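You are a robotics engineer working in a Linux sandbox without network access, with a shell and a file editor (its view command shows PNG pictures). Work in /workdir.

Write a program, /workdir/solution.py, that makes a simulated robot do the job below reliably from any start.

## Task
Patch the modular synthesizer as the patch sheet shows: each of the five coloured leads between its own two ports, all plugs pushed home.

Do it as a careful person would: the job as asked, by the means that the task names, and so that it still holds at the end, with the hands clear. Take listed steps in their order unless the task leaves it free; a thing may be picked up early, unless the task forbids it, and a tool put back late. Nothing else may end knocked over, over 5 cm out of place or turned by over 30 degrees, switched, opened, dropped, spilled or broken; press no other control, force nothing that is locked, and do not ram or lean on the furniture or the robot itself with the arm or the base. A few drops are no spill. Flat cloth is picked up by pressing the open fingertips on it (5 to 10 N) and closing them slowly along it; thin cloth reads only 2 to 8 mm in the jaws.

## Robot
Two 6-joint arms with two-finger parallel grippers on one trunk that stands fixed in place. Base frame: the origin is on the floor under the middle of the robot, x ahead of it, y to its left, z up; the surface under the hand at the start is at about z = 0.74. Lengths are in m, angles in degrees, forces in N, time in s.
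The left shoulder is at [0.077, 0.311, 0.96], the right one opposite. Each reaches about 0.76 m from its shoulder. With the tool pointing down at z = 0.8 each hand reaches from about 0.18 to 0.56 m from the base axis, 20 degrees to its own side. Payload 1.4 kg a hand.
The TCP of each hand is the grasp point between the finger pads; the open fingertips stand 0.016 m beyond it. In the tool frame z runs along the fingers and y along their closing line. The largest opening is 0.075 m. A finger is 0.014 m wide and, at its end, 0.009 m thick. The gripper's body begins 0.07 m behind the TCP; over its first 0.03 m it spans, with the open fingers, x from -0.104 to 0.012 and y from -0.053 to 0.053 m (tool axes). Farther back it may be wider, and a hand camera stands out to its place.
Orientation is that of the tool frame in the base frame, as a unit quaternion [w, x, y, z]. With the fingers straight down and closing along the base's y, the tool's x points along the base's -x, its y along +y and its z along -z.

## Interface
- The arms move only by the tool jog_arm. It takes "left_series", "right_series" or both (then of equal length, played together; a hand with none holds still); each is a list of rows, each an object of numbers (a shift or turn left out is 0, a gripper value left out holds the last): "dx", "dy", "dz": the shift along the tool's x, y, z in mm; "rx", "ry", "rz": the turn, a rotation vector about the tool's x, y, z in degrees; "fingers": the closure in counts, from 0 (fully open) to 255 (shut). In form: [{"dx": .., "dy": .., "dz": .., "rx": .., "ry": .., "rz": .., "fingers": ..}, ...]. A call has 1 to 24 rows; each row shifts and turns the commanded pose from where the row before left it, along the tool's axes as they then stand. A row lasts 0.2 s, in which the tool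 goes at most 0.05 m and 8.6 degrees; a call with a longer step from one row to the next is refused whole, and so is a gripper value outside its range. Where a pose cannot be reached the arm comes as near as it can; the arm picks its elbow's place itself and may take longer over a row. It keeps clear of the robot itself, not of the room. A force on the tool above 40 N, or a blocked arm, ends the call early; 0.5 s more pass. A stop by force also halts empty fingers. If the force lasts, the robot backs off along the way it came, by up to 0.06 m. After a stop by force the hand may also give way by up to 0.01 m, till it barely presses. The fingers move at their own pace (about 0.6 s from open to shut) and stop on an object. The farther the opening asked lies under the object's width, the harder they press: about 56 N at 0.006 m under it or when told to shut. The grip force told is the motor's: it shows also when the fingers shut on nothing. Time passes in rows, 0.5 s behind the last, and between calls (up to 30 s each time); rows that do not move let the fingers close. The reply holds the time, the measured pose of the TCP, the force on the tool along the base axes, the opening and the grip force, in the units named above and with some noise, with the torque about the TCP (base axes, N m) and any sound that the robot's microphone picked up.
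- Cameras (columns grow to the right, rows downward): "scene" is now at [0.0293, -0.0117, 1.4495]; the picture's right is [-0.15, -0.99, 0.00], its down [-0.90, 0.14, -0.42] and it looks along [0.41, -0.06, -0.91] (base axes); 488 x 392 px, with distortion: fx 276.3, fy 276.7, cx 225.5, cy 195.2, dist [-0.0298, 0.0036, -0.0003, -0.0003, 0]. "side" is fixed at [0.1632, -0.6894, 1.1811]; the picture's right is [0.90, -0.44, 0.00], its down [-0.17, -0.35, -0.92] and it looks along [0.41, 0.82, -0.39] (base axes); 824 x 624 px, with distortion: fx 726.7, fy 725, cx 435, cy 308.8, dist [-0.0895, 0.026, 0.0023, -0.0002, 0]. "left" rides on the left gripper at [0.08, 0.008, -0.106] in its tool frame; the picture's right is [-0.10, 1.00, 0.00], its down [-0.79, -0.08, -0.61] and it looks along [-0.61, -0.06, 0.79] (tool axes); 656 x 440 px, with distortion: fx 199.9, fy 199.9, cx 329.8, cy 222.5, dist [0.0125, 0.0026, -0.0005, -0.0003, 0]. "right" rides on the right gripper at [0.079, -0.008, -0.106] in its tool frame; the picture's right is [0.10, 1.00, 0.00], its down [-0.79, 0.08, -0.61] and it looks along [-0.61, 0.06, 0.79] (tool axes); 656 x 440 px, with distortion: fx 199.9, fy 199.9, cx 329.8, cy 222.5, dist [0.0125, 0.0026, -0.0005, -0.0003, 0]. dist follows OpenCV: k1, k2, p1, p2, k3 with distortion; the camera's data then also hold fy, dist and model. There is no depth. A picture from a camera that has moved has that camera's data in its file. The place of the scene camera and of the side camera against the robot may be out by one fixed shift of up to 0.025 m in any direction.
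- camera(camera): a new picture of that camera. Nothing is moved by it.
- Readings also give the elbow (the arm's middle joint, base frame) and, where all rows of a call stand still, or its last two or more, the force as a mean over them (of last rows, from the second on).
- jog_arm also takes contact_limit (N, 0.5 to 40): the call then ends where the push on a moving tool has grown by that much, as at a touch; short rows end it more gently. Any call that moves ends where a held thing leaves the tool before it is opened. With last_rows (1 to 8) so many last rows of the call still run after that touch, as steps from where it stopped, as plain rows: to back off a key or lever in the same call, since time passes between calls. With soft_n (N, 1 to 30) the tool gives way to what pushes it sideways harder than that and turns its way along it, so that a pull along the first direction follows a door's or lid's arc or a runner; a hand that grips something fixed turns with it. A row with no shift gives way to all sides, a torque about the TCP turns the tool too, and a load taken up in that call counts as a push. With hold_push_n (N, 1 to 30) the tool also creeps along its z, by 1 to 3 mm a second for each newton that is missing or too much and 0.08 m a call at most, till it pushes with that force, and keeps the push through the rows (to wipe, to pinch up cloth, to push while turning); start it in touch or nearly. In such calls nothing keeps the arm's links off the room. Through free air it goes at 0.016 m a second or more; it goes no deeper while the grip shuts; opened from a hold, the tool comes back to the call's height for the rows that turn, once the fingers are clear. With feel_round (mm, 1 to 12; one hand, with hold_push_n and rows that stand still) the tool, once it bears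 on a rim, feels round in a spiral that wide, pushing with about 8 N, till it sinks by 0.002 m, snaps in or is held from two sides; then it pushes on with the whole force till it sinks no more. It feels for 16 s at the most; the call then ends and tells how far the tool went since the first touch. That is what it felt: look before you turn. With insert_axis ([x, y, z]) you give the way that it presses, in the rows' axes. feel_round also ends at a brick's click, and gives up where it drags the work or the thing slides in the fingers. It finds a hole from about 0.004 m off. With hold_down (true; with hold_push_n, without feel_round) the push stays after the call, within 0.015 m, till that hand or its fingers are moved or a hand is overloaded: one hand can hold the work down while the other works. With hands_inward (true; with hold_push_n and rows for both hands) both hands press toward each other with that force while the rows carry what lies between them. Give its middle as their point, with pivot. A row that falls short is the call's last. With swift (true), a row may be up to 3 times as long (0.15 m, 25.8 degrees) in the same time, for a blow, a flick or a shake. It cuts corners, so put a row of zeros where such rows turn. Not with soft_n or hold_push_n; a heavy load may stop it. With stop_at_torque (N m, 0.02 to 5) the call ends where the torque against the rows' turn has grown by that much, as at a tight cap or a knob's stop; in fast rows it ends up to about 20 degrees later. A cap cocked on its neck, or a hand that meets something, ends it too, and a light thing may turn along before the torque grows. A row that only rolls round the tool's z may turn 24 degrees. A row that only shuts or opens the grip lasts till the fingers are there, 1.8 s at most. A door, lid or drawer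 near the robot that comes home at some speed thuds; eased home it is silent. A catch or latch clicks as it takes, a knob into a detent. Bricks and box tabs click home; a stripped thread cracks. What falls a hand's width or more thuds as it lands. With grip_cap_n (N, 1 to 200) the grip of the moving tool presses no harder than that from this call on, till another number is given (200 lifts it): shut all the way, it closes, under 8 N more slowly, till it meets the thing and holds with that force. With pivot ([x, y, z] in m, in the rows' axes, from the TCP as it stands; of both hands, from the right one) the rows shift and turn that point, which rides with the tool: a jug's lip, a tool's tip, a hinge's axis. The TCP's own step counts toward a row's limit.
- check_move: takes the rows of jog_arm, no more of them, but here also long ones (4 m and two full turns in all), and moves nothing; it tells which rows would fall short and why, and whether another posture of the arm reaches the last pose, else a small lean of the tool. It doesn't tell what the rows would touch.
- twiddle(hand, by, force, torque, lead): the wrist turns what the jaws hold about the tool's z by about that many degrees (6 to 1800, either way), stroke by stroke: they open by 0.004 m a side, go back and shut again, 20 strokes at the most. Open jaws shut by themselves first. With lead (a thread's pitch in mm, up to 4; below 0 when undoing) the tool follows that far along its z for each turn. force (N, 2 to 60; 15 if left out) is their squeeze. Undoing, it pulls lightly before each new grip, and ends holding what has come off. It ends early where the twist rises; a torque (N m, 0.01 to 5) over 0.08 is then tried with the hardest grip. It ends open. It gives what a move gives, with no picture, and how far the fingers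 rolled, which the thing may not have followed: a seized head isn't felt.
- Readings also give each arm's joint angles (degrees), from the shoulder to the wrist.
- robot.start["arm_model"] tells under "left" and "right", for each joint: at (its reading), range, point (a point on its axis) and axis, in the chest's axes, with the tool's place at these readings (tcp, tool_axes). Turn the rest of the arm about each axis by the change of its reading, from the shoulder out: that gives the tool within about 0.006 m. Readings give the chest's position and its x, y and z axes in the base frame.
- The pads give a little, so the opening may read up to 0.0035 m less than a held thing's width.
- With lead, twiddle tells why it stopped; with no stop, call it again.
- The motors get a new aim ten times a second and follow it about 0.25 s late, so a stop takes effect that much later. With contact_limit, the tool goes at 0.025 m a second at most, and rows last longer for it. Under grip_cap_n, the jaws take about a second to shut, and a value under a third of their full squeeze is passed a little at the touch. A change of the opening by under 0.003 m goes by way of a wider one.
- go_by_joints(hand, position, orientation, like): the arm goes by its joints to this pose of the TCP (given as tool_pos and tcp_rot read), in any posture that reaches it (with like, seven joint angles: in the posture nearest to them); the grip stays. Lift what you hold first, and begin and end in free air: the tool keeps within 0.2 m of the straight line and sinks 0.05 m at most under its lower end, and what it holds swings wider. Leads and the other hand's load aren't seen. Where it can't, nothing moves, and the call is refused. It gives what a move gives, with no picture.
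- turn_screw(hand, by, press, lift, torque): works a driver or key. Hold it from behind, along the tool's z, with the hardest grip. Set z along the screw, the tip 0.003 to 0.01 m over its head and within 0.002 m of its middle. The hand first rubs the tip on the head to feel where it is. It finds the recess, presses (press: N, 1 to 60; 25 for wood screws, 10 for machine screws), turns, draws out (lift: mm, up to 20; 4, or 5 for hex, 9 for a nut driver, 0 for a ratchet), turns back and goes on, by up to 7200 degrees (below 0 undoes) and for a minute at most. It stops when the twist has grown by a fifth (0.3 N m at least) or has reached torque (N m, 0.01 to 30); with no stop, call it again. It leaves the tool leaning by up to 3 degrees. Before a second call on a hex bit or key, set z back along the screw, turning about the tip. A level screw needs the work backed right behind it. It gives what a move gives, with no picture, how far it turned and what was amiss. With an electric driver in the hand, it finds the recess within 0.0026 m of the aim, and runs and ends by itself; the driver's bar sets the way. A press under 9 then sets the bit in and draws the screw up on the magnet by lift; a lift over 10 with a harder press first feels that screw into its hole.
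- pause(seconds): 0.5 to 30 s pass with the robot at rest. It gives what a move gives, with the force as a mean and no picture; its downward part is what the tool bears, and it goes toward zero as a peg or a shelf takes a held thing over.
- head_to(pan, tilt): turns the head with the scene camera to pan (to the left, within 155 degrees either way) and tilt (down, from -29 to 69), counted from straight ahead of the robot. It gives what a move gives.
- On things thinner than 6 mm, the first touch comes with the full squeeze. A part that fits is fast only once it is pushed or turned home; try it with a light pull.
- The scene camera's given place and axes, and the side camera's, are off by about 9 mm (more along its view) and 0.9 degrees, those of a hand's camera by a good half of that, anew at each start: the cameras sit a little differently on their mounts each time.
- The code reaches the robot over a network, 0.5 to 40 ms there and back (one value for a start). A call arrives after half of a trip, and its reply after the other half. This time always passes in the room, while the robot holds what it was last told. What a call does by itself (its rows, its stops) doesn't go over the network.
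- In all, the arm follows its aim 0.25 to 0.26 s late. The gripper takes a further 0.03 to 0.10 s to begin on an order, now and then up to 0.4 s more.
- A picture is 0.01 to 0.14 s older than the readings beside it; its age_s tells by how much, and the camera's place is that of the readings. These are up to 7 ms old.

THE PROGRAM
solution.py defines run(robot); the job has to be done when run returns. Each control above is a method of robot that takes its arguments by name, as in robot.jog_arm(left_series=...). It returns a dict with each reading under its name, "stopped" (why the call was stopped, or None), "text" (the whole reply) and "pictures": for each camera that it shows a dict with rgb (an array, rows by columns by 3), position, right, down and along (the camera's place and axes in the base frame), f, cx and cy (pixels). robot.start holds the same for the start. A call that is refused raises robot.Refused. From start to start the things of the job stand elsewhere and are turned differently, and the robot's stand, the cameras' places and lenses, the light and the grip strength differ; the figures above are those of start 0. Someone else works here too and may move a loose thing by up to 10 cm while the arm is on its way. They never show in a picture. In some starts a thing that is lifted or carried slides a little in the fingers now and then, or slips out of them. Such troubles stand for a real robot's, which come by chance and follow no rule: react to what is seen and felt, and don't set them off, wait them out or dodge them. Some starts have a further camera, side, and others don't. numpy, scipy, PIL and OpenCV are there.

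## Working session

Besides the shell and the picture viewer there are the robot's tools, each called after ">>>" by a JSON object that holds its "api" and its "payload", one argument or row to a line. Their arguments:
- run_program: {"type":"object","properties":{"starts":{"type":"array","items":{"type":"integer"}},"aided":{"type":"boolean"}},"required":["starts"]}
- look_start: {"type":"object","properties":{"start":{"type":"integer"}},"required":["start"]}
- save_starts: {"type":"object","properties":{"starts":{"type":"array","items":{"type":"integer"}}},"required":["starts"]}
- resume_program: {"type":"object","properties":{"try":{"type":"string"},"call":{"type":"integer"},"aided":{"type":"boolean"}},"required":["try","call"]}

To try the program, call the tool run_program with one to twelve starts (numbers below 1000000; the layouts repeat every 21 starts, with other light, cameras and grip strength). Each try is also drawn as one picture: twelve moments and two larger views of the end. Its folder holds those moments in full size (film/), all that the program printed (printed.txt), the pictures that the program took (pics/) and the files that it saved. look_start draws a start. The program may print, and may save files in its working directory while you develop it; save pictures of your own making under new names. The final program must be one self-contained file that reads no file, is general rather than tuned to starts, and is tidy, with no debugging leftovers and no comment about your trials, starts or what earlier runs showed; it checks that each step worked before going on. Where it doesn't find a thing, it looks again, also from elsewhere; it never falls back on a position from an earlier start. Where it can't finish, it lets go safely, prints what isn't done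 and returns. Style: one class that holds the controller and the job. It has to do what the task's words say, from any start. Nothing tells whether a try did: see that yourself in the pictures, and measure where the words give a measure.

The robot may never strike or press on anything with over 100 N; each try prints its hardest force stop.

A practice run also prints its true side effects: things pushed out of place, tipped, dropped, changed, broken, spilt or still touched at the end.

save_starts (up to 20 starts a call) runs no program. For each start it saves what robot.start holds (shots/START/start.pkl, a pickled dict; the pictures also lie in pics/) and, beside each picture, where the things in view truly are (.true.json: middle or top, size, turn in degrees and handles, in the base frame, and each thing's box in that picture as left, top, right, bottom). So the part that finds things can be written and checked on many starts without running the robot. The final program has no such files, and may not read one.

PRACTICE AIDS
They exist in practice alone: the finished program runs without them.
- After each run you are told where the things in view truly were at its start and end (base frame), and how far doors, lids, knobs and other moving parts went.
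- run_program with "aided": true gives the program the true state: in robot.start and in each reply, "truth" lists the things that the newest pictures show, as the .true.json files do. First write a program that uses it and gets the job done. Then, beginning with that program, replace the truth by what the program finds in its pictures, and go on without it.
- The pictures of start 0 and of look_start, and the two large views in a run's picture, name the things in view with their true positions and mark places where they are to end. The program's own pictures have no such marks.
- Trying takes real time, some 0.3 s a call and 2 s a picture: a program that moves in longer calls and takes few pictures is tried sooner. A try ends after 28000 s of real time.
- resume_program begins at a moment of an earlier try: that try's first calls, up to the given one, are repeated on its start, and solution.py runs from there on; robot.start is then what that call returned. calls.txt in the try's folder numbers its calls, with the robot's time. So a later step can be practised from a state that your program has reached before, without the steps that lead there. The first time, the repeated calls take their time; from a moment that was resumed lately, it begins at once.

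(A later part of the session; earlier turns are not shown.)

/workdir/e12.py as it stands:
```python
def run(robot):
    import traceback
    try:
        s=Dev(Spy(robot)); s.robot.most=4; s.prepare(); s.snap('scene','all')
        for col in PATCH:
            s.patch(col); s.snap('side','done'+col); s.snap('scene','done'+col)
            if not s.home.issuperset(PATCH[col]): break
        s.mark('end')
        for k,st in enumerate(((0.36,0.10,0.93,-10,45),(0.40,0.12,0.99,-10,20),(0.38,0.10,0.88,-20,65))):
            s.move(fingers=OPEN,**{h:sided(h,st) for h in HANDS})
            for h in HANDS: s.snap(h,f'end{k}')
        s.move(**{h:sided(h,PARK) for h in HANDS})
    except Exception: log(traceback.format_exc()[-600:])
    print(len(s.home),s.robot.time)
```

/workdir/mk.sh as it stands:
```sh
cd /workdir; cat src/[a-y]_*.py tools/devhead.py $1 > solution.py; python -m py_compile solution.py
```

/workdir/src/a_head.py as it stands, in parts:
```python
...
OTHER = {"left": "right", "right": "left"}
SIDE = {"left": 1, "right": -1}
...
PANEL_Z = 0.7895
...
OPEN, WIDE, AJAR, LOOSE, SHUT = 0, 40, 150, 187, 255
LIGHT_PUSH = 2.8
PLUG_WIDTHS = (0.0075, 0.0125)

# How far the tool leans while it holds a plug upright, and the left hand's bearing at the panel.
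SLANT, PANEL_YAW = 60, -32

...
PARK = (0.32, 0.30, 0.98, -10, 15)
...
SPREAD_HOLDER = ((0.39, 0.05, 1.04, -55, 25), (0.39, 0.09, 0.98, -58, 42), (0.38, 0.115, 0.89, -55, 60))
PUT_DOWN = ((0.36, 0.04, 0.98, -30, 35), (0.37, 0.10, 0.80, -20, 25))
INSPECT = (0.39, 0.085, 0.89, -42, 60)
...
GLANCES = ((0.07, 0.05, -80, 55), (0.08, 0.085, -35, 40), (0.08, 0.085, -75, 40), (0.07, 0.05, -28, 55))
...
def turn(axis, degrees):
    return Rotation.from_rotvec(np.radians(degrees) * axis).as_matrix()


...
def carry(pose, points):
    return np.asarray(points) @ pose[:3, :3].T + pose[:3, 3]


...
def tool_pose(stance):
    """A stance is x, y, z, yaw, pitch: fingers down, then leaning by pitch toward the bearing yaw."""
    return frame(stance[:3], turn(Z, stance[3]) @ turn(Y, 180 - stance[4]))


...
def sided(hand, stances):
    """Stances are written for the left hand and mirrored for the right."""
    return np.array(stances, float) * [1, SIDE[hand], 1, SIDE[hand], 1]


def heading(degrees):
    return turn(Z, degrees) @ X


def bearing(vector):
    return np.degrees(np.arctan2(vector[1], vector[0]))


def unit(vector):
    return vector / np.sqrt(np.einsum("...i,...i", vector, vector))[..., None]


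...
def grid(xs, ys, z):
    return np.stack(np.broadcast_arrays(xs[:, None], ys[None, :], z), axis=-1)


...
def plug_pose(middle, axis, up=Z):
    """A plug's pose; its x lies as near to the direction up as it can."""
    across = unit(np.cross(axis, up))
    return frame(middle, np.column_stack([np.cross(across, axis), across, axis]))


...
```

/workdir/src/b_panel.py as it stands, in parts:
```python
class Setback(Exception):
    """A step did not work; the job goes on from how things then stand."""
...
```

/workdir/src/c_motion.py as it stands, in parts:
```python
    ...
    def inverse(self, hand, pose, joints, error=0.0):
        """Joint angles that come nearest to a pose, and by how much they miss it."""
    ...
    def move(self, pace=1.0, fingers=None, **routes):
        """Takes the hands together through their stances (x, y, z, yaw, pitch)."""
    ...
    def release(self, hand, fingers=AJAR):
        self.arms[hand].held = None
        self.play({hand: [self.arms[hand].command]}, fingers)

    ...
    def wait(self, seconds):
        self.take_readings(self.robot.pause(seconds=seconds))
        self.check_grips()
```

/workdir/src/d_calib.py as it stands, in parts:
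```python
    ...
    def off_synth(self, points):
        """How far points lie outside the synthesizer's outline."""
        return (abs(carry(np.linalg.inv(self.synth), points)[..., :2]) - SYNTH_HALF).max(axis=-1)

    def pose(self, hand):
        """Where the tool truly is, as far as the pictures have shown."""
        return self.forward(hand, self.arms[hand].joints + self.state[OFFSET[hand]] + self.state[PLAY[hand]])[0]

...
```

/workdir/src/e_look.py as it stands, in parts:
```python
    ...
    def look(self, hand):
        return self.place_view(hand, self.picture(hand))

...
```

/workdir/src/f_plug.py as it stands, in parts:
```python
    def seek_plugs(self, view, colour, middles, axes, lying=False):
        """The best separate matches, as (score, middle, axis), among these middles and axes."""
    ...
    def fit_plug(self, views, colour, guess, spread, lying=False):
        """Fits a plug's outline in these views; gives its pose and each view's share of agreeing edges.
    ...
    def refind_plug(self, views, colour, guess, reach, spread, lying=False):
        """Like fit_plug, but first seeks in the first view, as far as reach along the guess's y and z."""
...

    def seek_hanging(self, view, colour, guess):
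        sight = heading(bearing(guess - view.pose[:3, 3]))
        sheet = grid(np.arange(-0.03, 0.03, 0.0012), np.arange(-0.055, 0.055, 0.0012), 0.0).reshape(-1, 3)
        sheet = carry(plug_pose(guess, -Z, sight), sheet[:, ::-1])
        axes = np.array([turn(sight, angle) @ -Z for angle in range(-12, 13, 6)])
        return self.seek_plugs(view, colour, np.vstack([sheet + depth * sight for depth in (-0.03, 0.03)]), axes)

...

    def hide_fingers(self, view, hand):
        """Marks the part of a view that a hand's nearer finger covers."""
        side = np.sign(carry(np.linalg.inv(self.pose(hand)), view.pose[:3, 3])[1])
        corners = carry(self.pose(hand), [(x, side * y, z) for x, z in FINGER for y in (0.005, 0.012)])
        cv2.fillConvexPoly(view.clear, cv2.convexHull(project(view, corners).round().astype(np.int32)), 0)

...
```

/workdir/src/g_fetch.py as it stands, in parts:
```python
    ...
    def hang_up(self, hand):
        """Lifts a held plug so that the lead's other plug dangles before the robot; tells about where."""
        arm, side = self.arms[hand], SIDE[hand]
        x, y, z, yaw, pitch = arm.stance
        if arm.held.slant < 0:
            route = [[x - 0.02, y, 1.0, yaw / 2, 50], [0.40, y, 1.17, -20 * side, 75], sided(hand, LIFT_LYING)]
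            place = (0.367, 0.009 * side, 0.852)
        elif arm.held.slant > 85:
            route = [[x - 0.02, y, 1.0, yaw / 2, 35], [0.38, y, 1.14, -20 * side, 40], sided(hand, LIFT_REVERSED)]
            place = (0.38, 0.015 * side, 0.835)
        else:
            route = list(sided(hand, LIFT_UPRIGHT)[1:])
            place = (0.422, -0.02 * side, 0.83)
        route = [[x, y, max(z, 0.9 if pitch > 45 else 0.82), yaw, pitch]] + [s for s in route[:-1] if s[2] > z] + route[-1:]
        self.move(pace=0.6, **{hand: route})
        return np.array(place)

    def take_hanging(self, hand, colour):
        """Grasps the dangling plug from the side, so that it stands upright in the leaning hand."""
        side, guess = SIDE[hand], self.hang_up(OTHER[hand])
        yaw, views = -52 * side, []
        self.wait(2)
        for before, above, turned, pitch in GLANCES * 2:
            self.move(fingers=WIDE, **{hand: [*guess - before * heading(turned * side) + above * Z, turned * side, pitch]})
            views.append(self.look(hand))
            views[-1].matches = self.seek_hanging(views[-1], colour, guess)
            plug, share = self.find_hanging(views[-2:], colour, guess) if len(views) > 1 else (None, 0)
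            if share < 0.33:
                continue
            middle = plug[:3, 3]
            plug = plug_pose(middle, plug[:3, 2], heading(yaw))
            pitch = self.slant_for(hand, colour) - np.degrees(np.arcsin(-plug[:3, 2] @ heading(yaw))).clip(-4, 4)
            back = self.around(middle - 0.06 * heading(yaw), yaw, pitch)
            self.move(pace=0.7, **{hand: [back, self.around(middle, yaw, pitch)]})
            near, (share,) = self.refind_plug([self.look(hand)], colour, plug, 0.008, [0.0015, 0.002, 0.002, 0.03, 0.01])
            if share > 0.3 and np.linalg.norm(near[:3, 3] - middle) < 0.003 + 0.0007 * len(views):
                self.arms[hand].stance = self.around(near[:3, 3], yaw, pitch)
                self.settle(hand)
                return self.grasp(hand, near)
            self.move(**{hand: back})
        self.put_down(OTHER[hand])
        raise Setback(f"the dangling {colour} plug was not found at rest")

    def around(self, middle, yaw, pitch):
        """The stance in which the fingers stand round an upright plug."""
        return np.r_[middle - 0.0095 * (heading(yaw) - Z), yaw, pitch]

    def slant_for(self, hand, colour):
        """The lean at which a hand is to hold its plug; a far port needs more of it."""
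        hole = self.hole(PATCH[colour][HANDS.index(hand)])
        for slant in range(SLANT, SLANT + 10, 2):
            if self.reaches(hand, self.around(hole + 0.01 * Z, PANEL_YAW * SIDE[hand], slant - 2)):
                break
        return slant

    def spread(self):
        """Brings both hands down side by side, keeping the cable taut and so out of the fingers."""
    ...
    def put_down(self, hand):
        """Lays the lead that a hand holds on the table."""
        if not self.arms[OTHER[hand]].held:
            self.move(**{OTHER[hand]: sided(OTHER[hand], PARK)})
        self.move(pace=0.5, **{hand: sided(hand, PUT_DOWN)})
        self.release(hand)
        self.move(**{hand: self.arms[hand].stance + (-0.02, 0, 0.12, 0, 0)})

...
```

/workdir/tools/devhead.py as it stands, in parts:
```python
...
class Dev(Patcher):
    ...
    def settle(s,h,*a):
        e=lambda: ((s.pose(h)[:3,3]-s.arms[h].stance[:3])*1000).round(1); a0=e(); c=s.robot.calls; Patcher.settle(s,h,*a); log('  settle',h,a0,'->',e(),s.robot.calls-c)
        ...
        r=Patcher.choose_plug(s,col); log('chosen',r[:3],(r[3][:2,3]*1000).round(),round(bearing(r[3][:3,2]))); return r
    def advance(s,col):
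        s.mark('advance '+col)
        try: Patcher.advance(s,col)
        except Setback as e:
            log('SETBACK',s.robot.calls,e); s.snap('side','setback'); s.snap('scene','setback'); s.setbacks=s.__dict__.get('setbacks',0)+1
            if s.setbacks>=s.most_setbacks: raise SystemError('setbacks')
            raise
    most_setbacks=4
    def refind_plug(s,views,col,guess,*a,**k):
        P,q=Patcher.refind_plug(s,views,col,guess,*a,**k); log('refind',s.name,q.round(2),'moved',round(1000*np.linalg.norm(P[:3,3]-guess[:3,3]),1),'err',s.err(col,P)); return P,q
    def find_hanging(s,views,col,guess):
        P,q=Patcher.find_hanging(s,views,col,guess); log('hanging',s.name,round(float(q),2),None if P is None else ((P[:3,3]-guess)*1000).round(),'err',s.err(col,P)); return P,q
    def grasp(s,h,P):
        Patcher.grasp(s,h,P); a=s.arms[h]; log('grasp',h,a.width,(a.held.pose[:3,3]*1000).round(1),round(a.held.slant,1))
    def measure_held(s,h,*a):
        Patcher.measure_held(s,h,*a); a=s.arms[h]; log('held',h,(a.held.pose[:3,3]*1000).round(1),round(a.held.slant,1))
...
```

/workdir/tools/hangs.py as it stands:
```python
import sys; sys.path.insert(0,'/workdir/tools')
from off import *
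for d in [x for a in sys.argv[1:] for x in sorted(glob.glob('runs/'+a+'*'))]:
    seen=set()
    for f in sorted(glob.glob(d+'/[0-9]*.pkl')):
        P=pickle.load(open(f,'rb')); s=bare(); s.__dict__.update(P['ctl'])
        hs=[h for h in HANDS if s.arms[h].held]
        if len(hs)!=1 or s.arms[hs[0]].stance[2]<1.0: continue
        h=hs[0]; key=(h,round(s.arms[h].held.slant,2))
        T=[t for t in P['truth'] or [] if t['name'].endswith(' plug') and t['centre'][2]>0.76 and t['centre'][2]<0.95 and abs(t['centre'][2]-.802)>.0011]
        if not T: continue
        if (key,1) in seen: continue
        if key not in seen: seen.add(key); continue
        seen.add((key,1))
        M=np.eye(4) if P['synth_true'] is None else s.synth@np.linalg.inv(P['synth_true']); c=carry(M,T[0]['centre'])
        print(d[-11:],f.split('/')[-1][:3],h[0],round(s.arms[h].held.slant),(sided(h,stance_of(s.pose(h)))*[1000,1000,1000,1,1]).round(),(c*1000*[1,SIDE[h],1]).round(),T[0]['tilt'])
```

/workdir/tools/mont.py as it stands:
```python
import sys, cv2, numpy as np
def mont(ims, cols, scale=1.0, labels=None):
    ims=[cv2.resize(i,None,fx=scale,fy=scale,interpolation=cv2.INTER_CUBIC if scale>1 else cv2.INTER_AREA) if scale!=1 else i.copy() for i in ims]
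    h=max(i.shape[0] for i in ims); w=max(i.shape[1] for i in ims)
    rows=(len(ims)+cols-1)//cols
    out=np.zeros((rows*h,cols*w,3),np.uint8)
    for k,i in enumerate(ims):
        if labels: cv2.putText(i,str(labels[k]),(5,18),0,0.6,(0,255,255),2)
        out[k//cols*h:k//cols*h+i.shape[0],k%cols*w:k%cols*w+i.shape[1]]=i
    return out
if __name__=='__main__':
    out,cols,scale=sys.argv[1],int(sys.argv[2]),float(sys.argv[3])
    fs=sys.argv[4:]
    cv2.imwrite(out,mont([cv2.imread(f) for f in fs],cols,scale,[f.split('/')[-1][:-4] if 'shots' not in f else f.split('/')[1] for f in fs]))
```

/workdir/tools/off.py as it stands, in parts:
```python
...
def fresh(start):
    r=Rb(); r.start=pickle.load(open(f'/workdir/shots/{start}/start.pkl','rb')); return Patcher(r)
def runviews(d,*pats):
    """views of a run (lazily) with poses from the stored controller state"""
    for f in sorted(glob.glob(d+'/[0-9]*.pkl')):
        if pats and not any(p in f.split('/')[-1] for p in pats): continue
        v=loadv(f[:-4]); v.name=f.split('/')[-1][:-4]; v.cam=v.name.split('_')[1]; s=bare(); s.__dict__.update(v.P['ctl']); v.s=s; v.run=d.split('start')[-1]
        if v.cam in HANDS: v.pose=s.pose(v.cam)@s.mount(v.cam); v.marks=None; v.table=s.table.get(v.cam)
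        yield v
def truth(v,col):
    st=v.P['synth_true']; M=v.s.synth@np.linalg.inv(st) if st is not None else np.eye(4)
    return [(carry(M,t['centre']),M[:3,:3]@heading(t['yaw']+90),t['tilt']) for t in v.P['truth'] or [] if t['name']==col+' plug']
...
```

View /workdir/v/a.png

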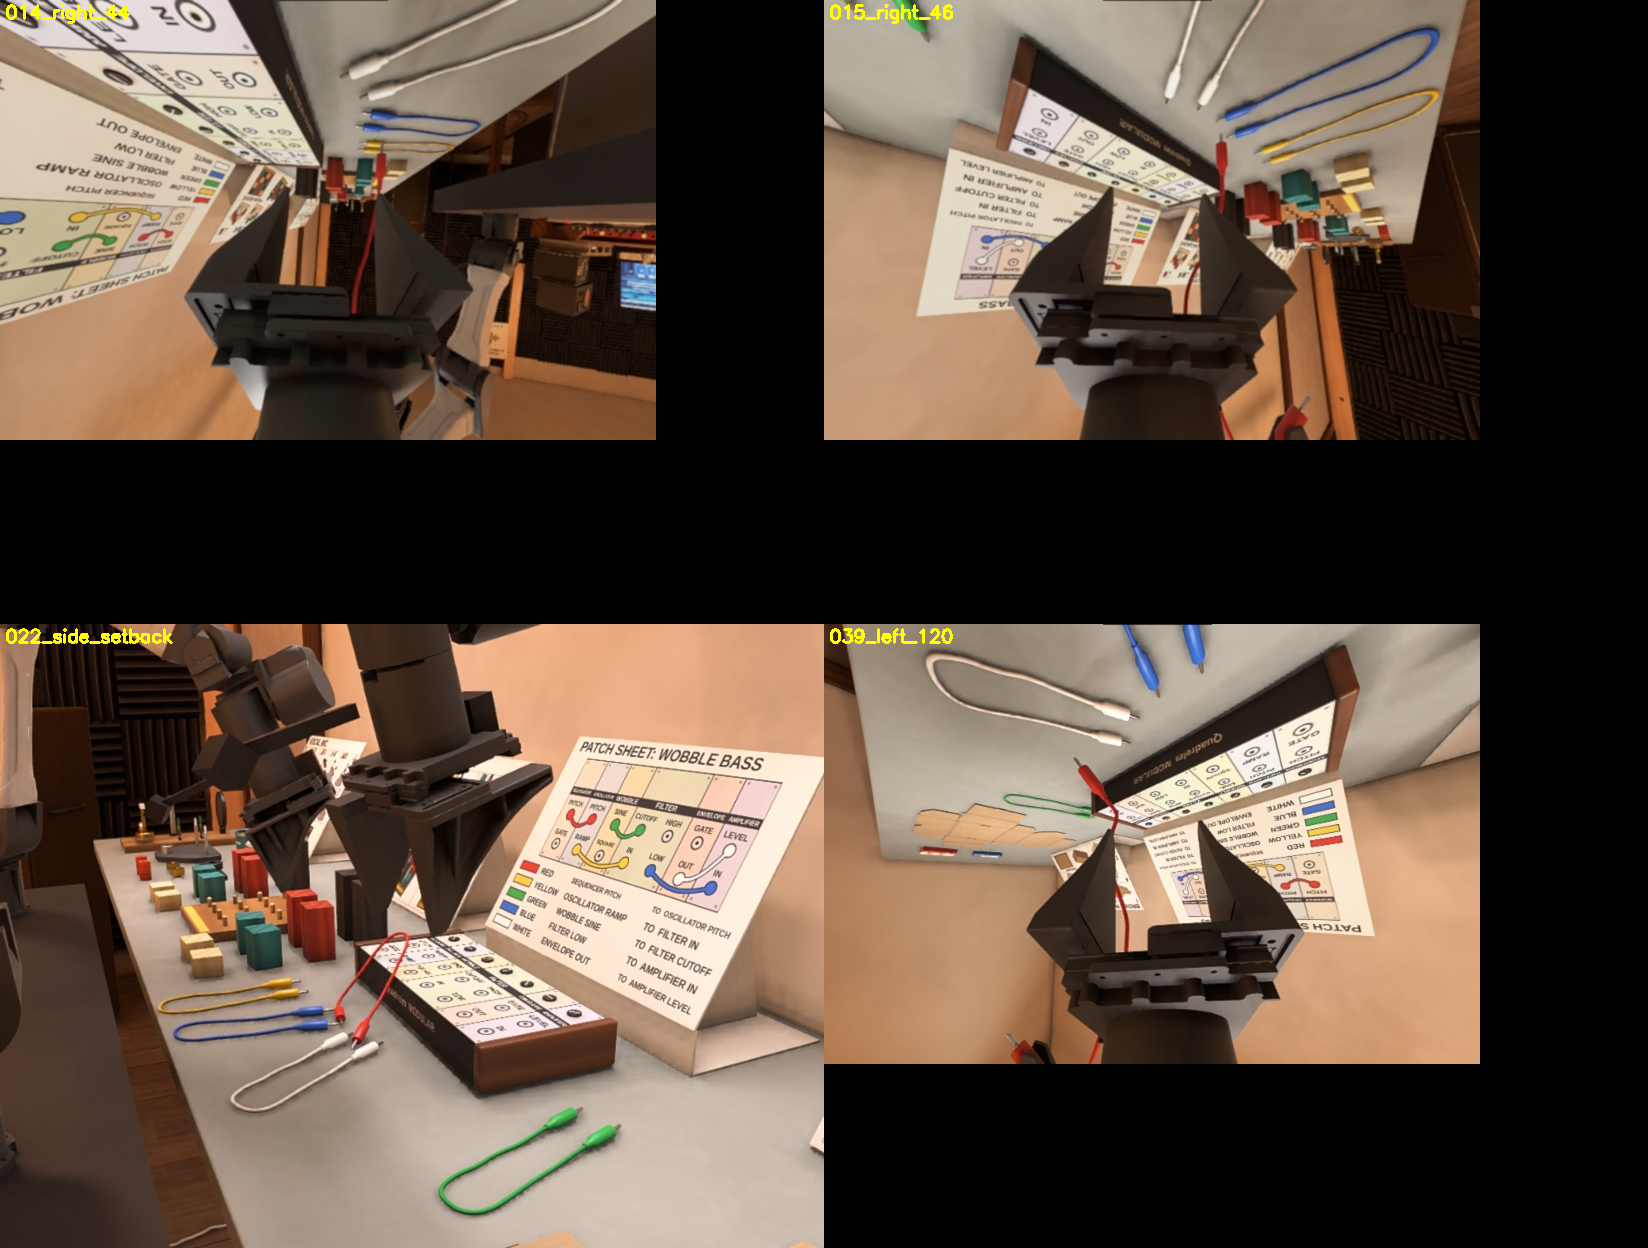

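```bash
cd /workdir; grep -v "look\|==" runs/033_start51/log.txt | sed -n 24,45p | cut -c1-130; grep -v "look\|==" runs/033_start47/log.txt | sed -n 18,42p | cut -c1-130 | tr '\n' '|'; grep -h look runs/033_start47/log.txt | head -30 | awk '{print $3"/"$4}' | tr '\n' ' '
```

```text
lying 029_right_83 [('[-2.7  0.  -0.5] tilt 90/86', 0.79), ('[-1.2 -2.3 -2.3] tilt 90/80', 0.68)]
chosen ('left', 180, 20) [355. 110.] 122
refind 030_left_86 [0.62] moved 1.4 err [-3.4 -1.4 -2.3] tilt 90/80
  settle left [0.8 1.4 3.4] -> [-0.1  1.3 -0.7] 2
grasp left 0.0095 [ 0.3  0.  11.6] 109.9
hanging 032_right_98 0.2 [ 20.  28. -12.] err [-15.8 -34.  -59.3] tilt 20/10
hanging 033_right_100 0.0 None err -
hanging 034_right_102 0.32 [13.  3. 36.] err [-6.6  2.  -7.1] tilt 1/5
hanging 035_right_104 0.33 [17.  5. 33.] err [ -2.7 -23.7  -8.9] tilt 4/2
refind 036_right_106 [0.57] moved 5.7 err [-20.3  -2.   -4.3] tilt 4/3
  settle right [ 0.5 -1.8 -3.3] -> [0.2 1.  0.2] 1
SETBACK 108 the right hand missed the plug
hanging 040_right_122 0.27 [18. 15. -7.] err [-10.5  -7.7 -49.8] tilt 21/3
hanging 041_right_124 0.0 None err -
hanging 042_right_126 0.0 None err -
hanging 043_right_128 0.0 None err -
hanging 044_right_130 0.31 [23. 32. -9.] err [ -5.2   8.4 -52. ] tilt 16/3
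hanging 045_right_132 0.0 None err -
hanging 046_right_134 0.0 None err -
SETBACK 138 the dangling red plug was not found at rest
lying 049_left_148 [('[-2.2 -1.4 -0.5] tilt 90/90', 0.76), ('[-2.6  0.5 -0.6] tilt 90/90', 0.79)]
lying 050_right_149 [('[-1.4  0.  -0.4] tilt 90/90', 0.78)]
  settle right [ 2.  -3.2  7.6] -> [-0.3 -0.   0.8] 1|grasp right 0.01 [ 5.  -0.  13.3] 56.9|refind 023_right_66 [0.54 0.32] moved 1.9 err [ 0.1 -1.2  0.3] tilt 4/5|held left [ 1.8 -0.3 13.7] 61.6|refind 023_right_66 [0.44 0.51] moved 2.4 err [-0.8 -0.7  0.4] tilt 4/3|held right [ 3.7 -0.  15.3] 62.8|refind 024_left_68 [0.6] moved 0.7 err [-0.4 -0.4  0.6] tilt 0/3|held left [ 1.5 -0.2 14.2] 61.6|refind 025_left_70 [0.55] moved 0.3 err [-0.7 -0.9  0.6] tilt 0/3|held left [ 1.3 -0.1 14.6] 61.6|  press 8 [-2.4  0.2 -1.9]|  press 8 [-0.2 -0.3 -7.4]|hole left True 2|  press 11 [ -0.   -1.2 -10.8]|  press 13 [ -0.6  -1.2 -15.3]|  > 77 heard: snap|  press 15 [ -1.2  -3.5 -18.2]|  press 4 [  1.1  -1.9 -14. ]|  press 0 [  0.6   1.1 -12.4]|plugged red left|refind 026_right_83 [0.47] moved 0.6 err [-0.6  0.2  0.5] tilt 2/2|held right [ 3.2  0.  15.3] 62.7|refind 027_right_85 [0.53] moved 0.6 err [-0.3  0.2 -0.7] tilt 1/1|held right [ 3.7  0.1 15.6] 62.8|  press 8 [ 0.4  0.5 -6.2]|36/6.5 33/2.7 39/2.7 38/5.6 39/2.6 38/1.2 21/7.6 21/11.6 23/1.4 27/2.5 32/1.3 32/0.8 33/8.3 39/1.6 34/1.8 36/8.2 32/2.4 39/1.8 33/1.2 None/-1.0 39/3.6 40/6.5 36/3.8 35/2.6 8/10.3 15/6.3 20/4.4 19/7.4 20/2.9 27/2.3 
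```

```bash
cd /workdir; python - <<'E'
def rep(p,*pairs):
    s=open(p).read()
    for a,b in pairs:
        assert s.count(a)==1,(p,a,s.count(a)); s=s.replace(a,b)
    open(p,'w').write(s)
open('tools/rep.py','w').write('''def rep(p,*pairs):
    p='/workdir/'+p; s=open(p).read()
    for a,b in pairs:
        assert s.count(a)==1,(p,a,s.count(a)); s=s.replace(a,b)
    open(p,'w').write(s)
def between(p,a,b,new):
    p='/workdir/'+p; s=open(p).read(); i=s.index(a); j=s.index(b,i+1) if b else len(s); open(p,'w').write(s[:i]+new+s[j:])
''')
import sys; sys.path.insert(0,'tools')
from rep import *
between('src/f_plug.py',"    def seek_hanging","    def hide_fingers",'''    def seek_hanging(self, view, colour, guess, lean):
        sight = heading(bearing(guess - view.pose[:3, 3]))
        sheet = grid(np.arange(-0.04, 0.04, 0.0012), np.arange(-0.07, 0.07, 0.0012), 0.0).reshape(-1, 3)
        sheet = carry(plug_pose(guess, -Z, sight), sheet[:, ::-1])
        axes = np.array([turn(sight, angle) @ -Z for angle in range(-lean, lean + 1, 6)])
        return self.seek_plugs(view, colour, np.vstack([sheet + depth * sight for depth in (-0.03, 0.03)]), axes)

    def find_hanging(self, views, colour, guess):
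        """A hanging plug on which two views agree, with its share of agreeing edges."""
        eyes = np.array([view.pose[:3, 3] for view in views])
        best = (None, 0)
        for first, second in product(*[view.matches for view in views]):
            rays = np.array([first[1], second[1]]) - eyes
            ends = eyes + rays * np.linalg.lstsq(rays.T * (1, -1), eyes[1] - eyes[0], rcond=None)[0][:, None]
            if np.linalg.norm(ends[0] - ends[1]) < 0.005 and np.linalg.norm((ends[0] - guess) / (0.09, 0.09, 0.055)) < 1:
                normals = unit(np.cross(rays, [first[2], second[2]]))
                lean = np.linalg.solve(normals[:, :2].T @ normals[:, :2] + 0.1 * np.eye(2), normals[:, :2].T @ normals[:, 2])
                start = plug_pose(ends.mean(axis=0), unit(np.r_[lean, -1]), X)
                plug, shares = self.fit_plug(views, colour, start, [0.004] * 3 + [0.1] * 2)
                if plug[2, 3] > PANEL_Z + (0.022 if self.off_synth(plug[:3, 3]) < 0.01 else -0.005):
                    best = max(best, (plug, shares.mean()), key=lambda fit: fit[1])
        return best

''')
between('src/g_fetch.py',"    def take_hanging","    def slant_for",'''    def take_hanging(self, hand, colour):
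        """Grasps the dangling plug from the side, so that it stands upright in the leaning hand."""
        side, guess, views = SIDE[hand], self.hang_up(OTHER[hand]), []
        self.wait(3)
        for before, above, yaw, pitch in GLANCES * 3:
            self.move(fingers=WIDE, **{hand: [*guess - before * heading(yaw * side) + above * Z, yaw * side, pitch]})
            views.append(self.look(hand))
            views[-1].matches = self.seek_hanging(views[-1], colour, guess, 12 if len(views) < 4 else 42)
            plug, share = self.find_hanging(views[-2:], colour, guess) if len(views) > 1 else (None, 0)
            if share > 0.33 and self.catch(hand, colour, plug, min(0.003 + 0.0005 * len(views), 0.006)):
                return
        self.put_down(OTHER[hand])
        raise Setback(f"the dangling {colour} plug was not found at rest")

    def catch(self, hand, colour, plug, within):
        """Closes in on a dangling plug and grasps it if it hangs still; a kinked cable is bent straight first."""
        arm, yaw, middle = self.arms[hand], -52 * SIDE[hand], plug[:3, 3]
        plug = plug_pose(middle, plug[:3, 2], heading(yaw))
        lean = np.degrees(np.arctan2(plug[:3, 2] @ heading(yaw), -plug[2, 2]))
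        pitch = np.clip(self.slant_for(hand, colour) + (lean if abs(lean) > 10 else 0.6 * lean), 28, 70)
        back = self.around(middle - 0.06 * heading(yaw), yaw, pitch)
        self.move(pace=0.7, **{hand: [back, self.around(middle, yaw, pitch)]})
        near, (share,) = self.refind_plug([self.look(hand)], colour, plug, 0.008, [0.0015, 0.002, 0.002, 0.03, 0.01])
        if share > 0.3 and np.linalg.norm(near[:3, 3] - middle) < within:
            arm.stance = self.around(near[:3, 3], yaw, pitch)
            self.settle(hand)
            self.grasp(hand, near)
            if arm.held.slant > 54:
                return True
            self.move(pace=0.4, **{hand: self.around(carry(near, -0.025 * Z) - 0.022 * Z, yaw, arm.held.slant - 10)})
            self.release(hand, WIDE)
        self.move(**{hand: back})
        return False

    def around(self, middle, yaw, pitch):
        """The stance in which the fingers stand round a plug that has this middle."""
        return np.r_[middle - carry(tool_pose([0, 0, 0, yaw, pitch]), GRIP), yaw, pitch]

''')
rep('src/g_fetch.py',("place = (0.367, 0.009 * side, 0.852)","place = (0.372, 0.014 * side, 0.855)"),
 ("place = (0.38, 0.015 * side, 0.835)","place = (0.385, 0.015 * side, 0.868)"),
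 ("place = (0.422, -0.02 * side, 0.83)","place = (0.368, 0.02 * side, 0.818)"),
 ('''        """Lays the lead that a hand holds on the table."""''','''        """Lays a dangling lead on the table, drawing it sideways so that it doesn't kink."""'''),
 ("        self.move(pace=0.5, **{hand: sided(hand, PUT_DOWN)})\n","        self.move(pace=0.5, **{hand: sided(hand, PUT_DOWN)})\n"),)
rep('src/a_head.py',("PUT_DOWN = ((0.36, 0.04, 0.98, -30, 35), (0.37, 0.10, 0.80, -20, 25))","PUT_DOWN = ((0.34, -0.13, 1.12, -60, 45), (0.34, -0.11, 1.06, -60, 35), (0.34, 0.05, 0.97, -60, 20), (0.34, 0.15, 0.79, -60, 10))"),
 ("PLUG_WIDTHS = (0.0075, 0.0125)\n","PLUG_WIDTHS = (0.0075, 0.0125)\n# Where a plug's middle belongs in the tool's axes.\nGRIP = (0.0035, 0, 0.013)\n"))
E
cat > /tmp/r2.py <<'E'
import sys; sys.path.insert(0,'/workdir/tools')
from off import *
s=fresh(0); h='left'; j=s.inverse(h,tool_pose(np.array(PARK)),s.arms[h].joints)[0]; s.arms[h].joints=j
for st in PUT_DOWN:
    q,e=s.inverse(h,tool_pose(np.array(st)),j); print(st,round(e,4),np.degrees(q).round())
for d,names,col,g in (('033_start42',('014','015','016','017'),'red',(.368,.02,.818)),('033_start42',('038','039','040','041'),'red',(.368,-.02,.818)),('033_start44',('043','044','045','046'),'red',(.385,-.015,.868))):
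    vs=list(runviews('runs/'+d,*[n+'_' for n in names])); g=np.array(g)
    for k,v in enumerate(vs):
        t=time.time(); v.matches=v.s.seek_hanging(v,col,g,42); t=time.time()-t
        if k:
            P,q=v.s.find_hanging(vs[k-1:k+1],col,g); c=min(truth(v,col),key=lambda p:p[0][2])
            print(v.name,round(t,1),round(q,2),None if P is None else (((P[:3,3]-c[0])*1000).round(1),round(np.degrees(np.arccos(-P[2,2]))),c[2]))
E
timeout 500 python /tmp/r2.py
```

```text
(0.34, -0.13, 1.12, -60, 45) 0.0 [56. 33. 37. 65. 87. -3.]
(0.34, -0.11, 1.06, -60, 35) 0.0 [55. 33. 47. 65. 87. -4.]
(0.34, 0.05, 0.97, -60, 20) 0.0 [ 41.  14.  91.  56.  84. -18.]
(0.34, 0.15, 0.79, -60, 10) 0.0 [ 29.  24. 121.  26.  85. -30.]
015_right_46 0.6 0.59 (array([ 0.8, -1. ,  0.7]), 1, 2)
016_right_48 0.4 0.61 (array([ 0.3, -2. ,  1.8]), 0, 2)
017_right_50 0.9 0.47 (array([ 0.7, -1.2,  0.4]), 4, 2)
039_left_120 0.7 0.61 (array([ 0.9, -1.1,  0.9]), 35, 35)
040_left_122 0.3 0.63 (array([ 1.5, -1.1,  1.4]), 35, 35)
041_left_124 0.7 0.61 (array([ 1.4, -1.4,  0.8]), 35, 35)
044_left_142 0.7 0.65 (array([ 0.5, -1.5,  0.6]), 33, 33)
045_left_144 0.6 0.7 (array([ 1.1, -2.2,  0.2]), 33, 33)
046_left_146 0.4 0.63 (array([ 1.2, -2.4,  0.1]), 33, 33)
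```

```bash
cd /workdir; sed -i 's/    most_setbacks=4/    most_setbacks=3/' tools/devhead.py; sh mk.sh e12.py
```

```text
(no output)
```

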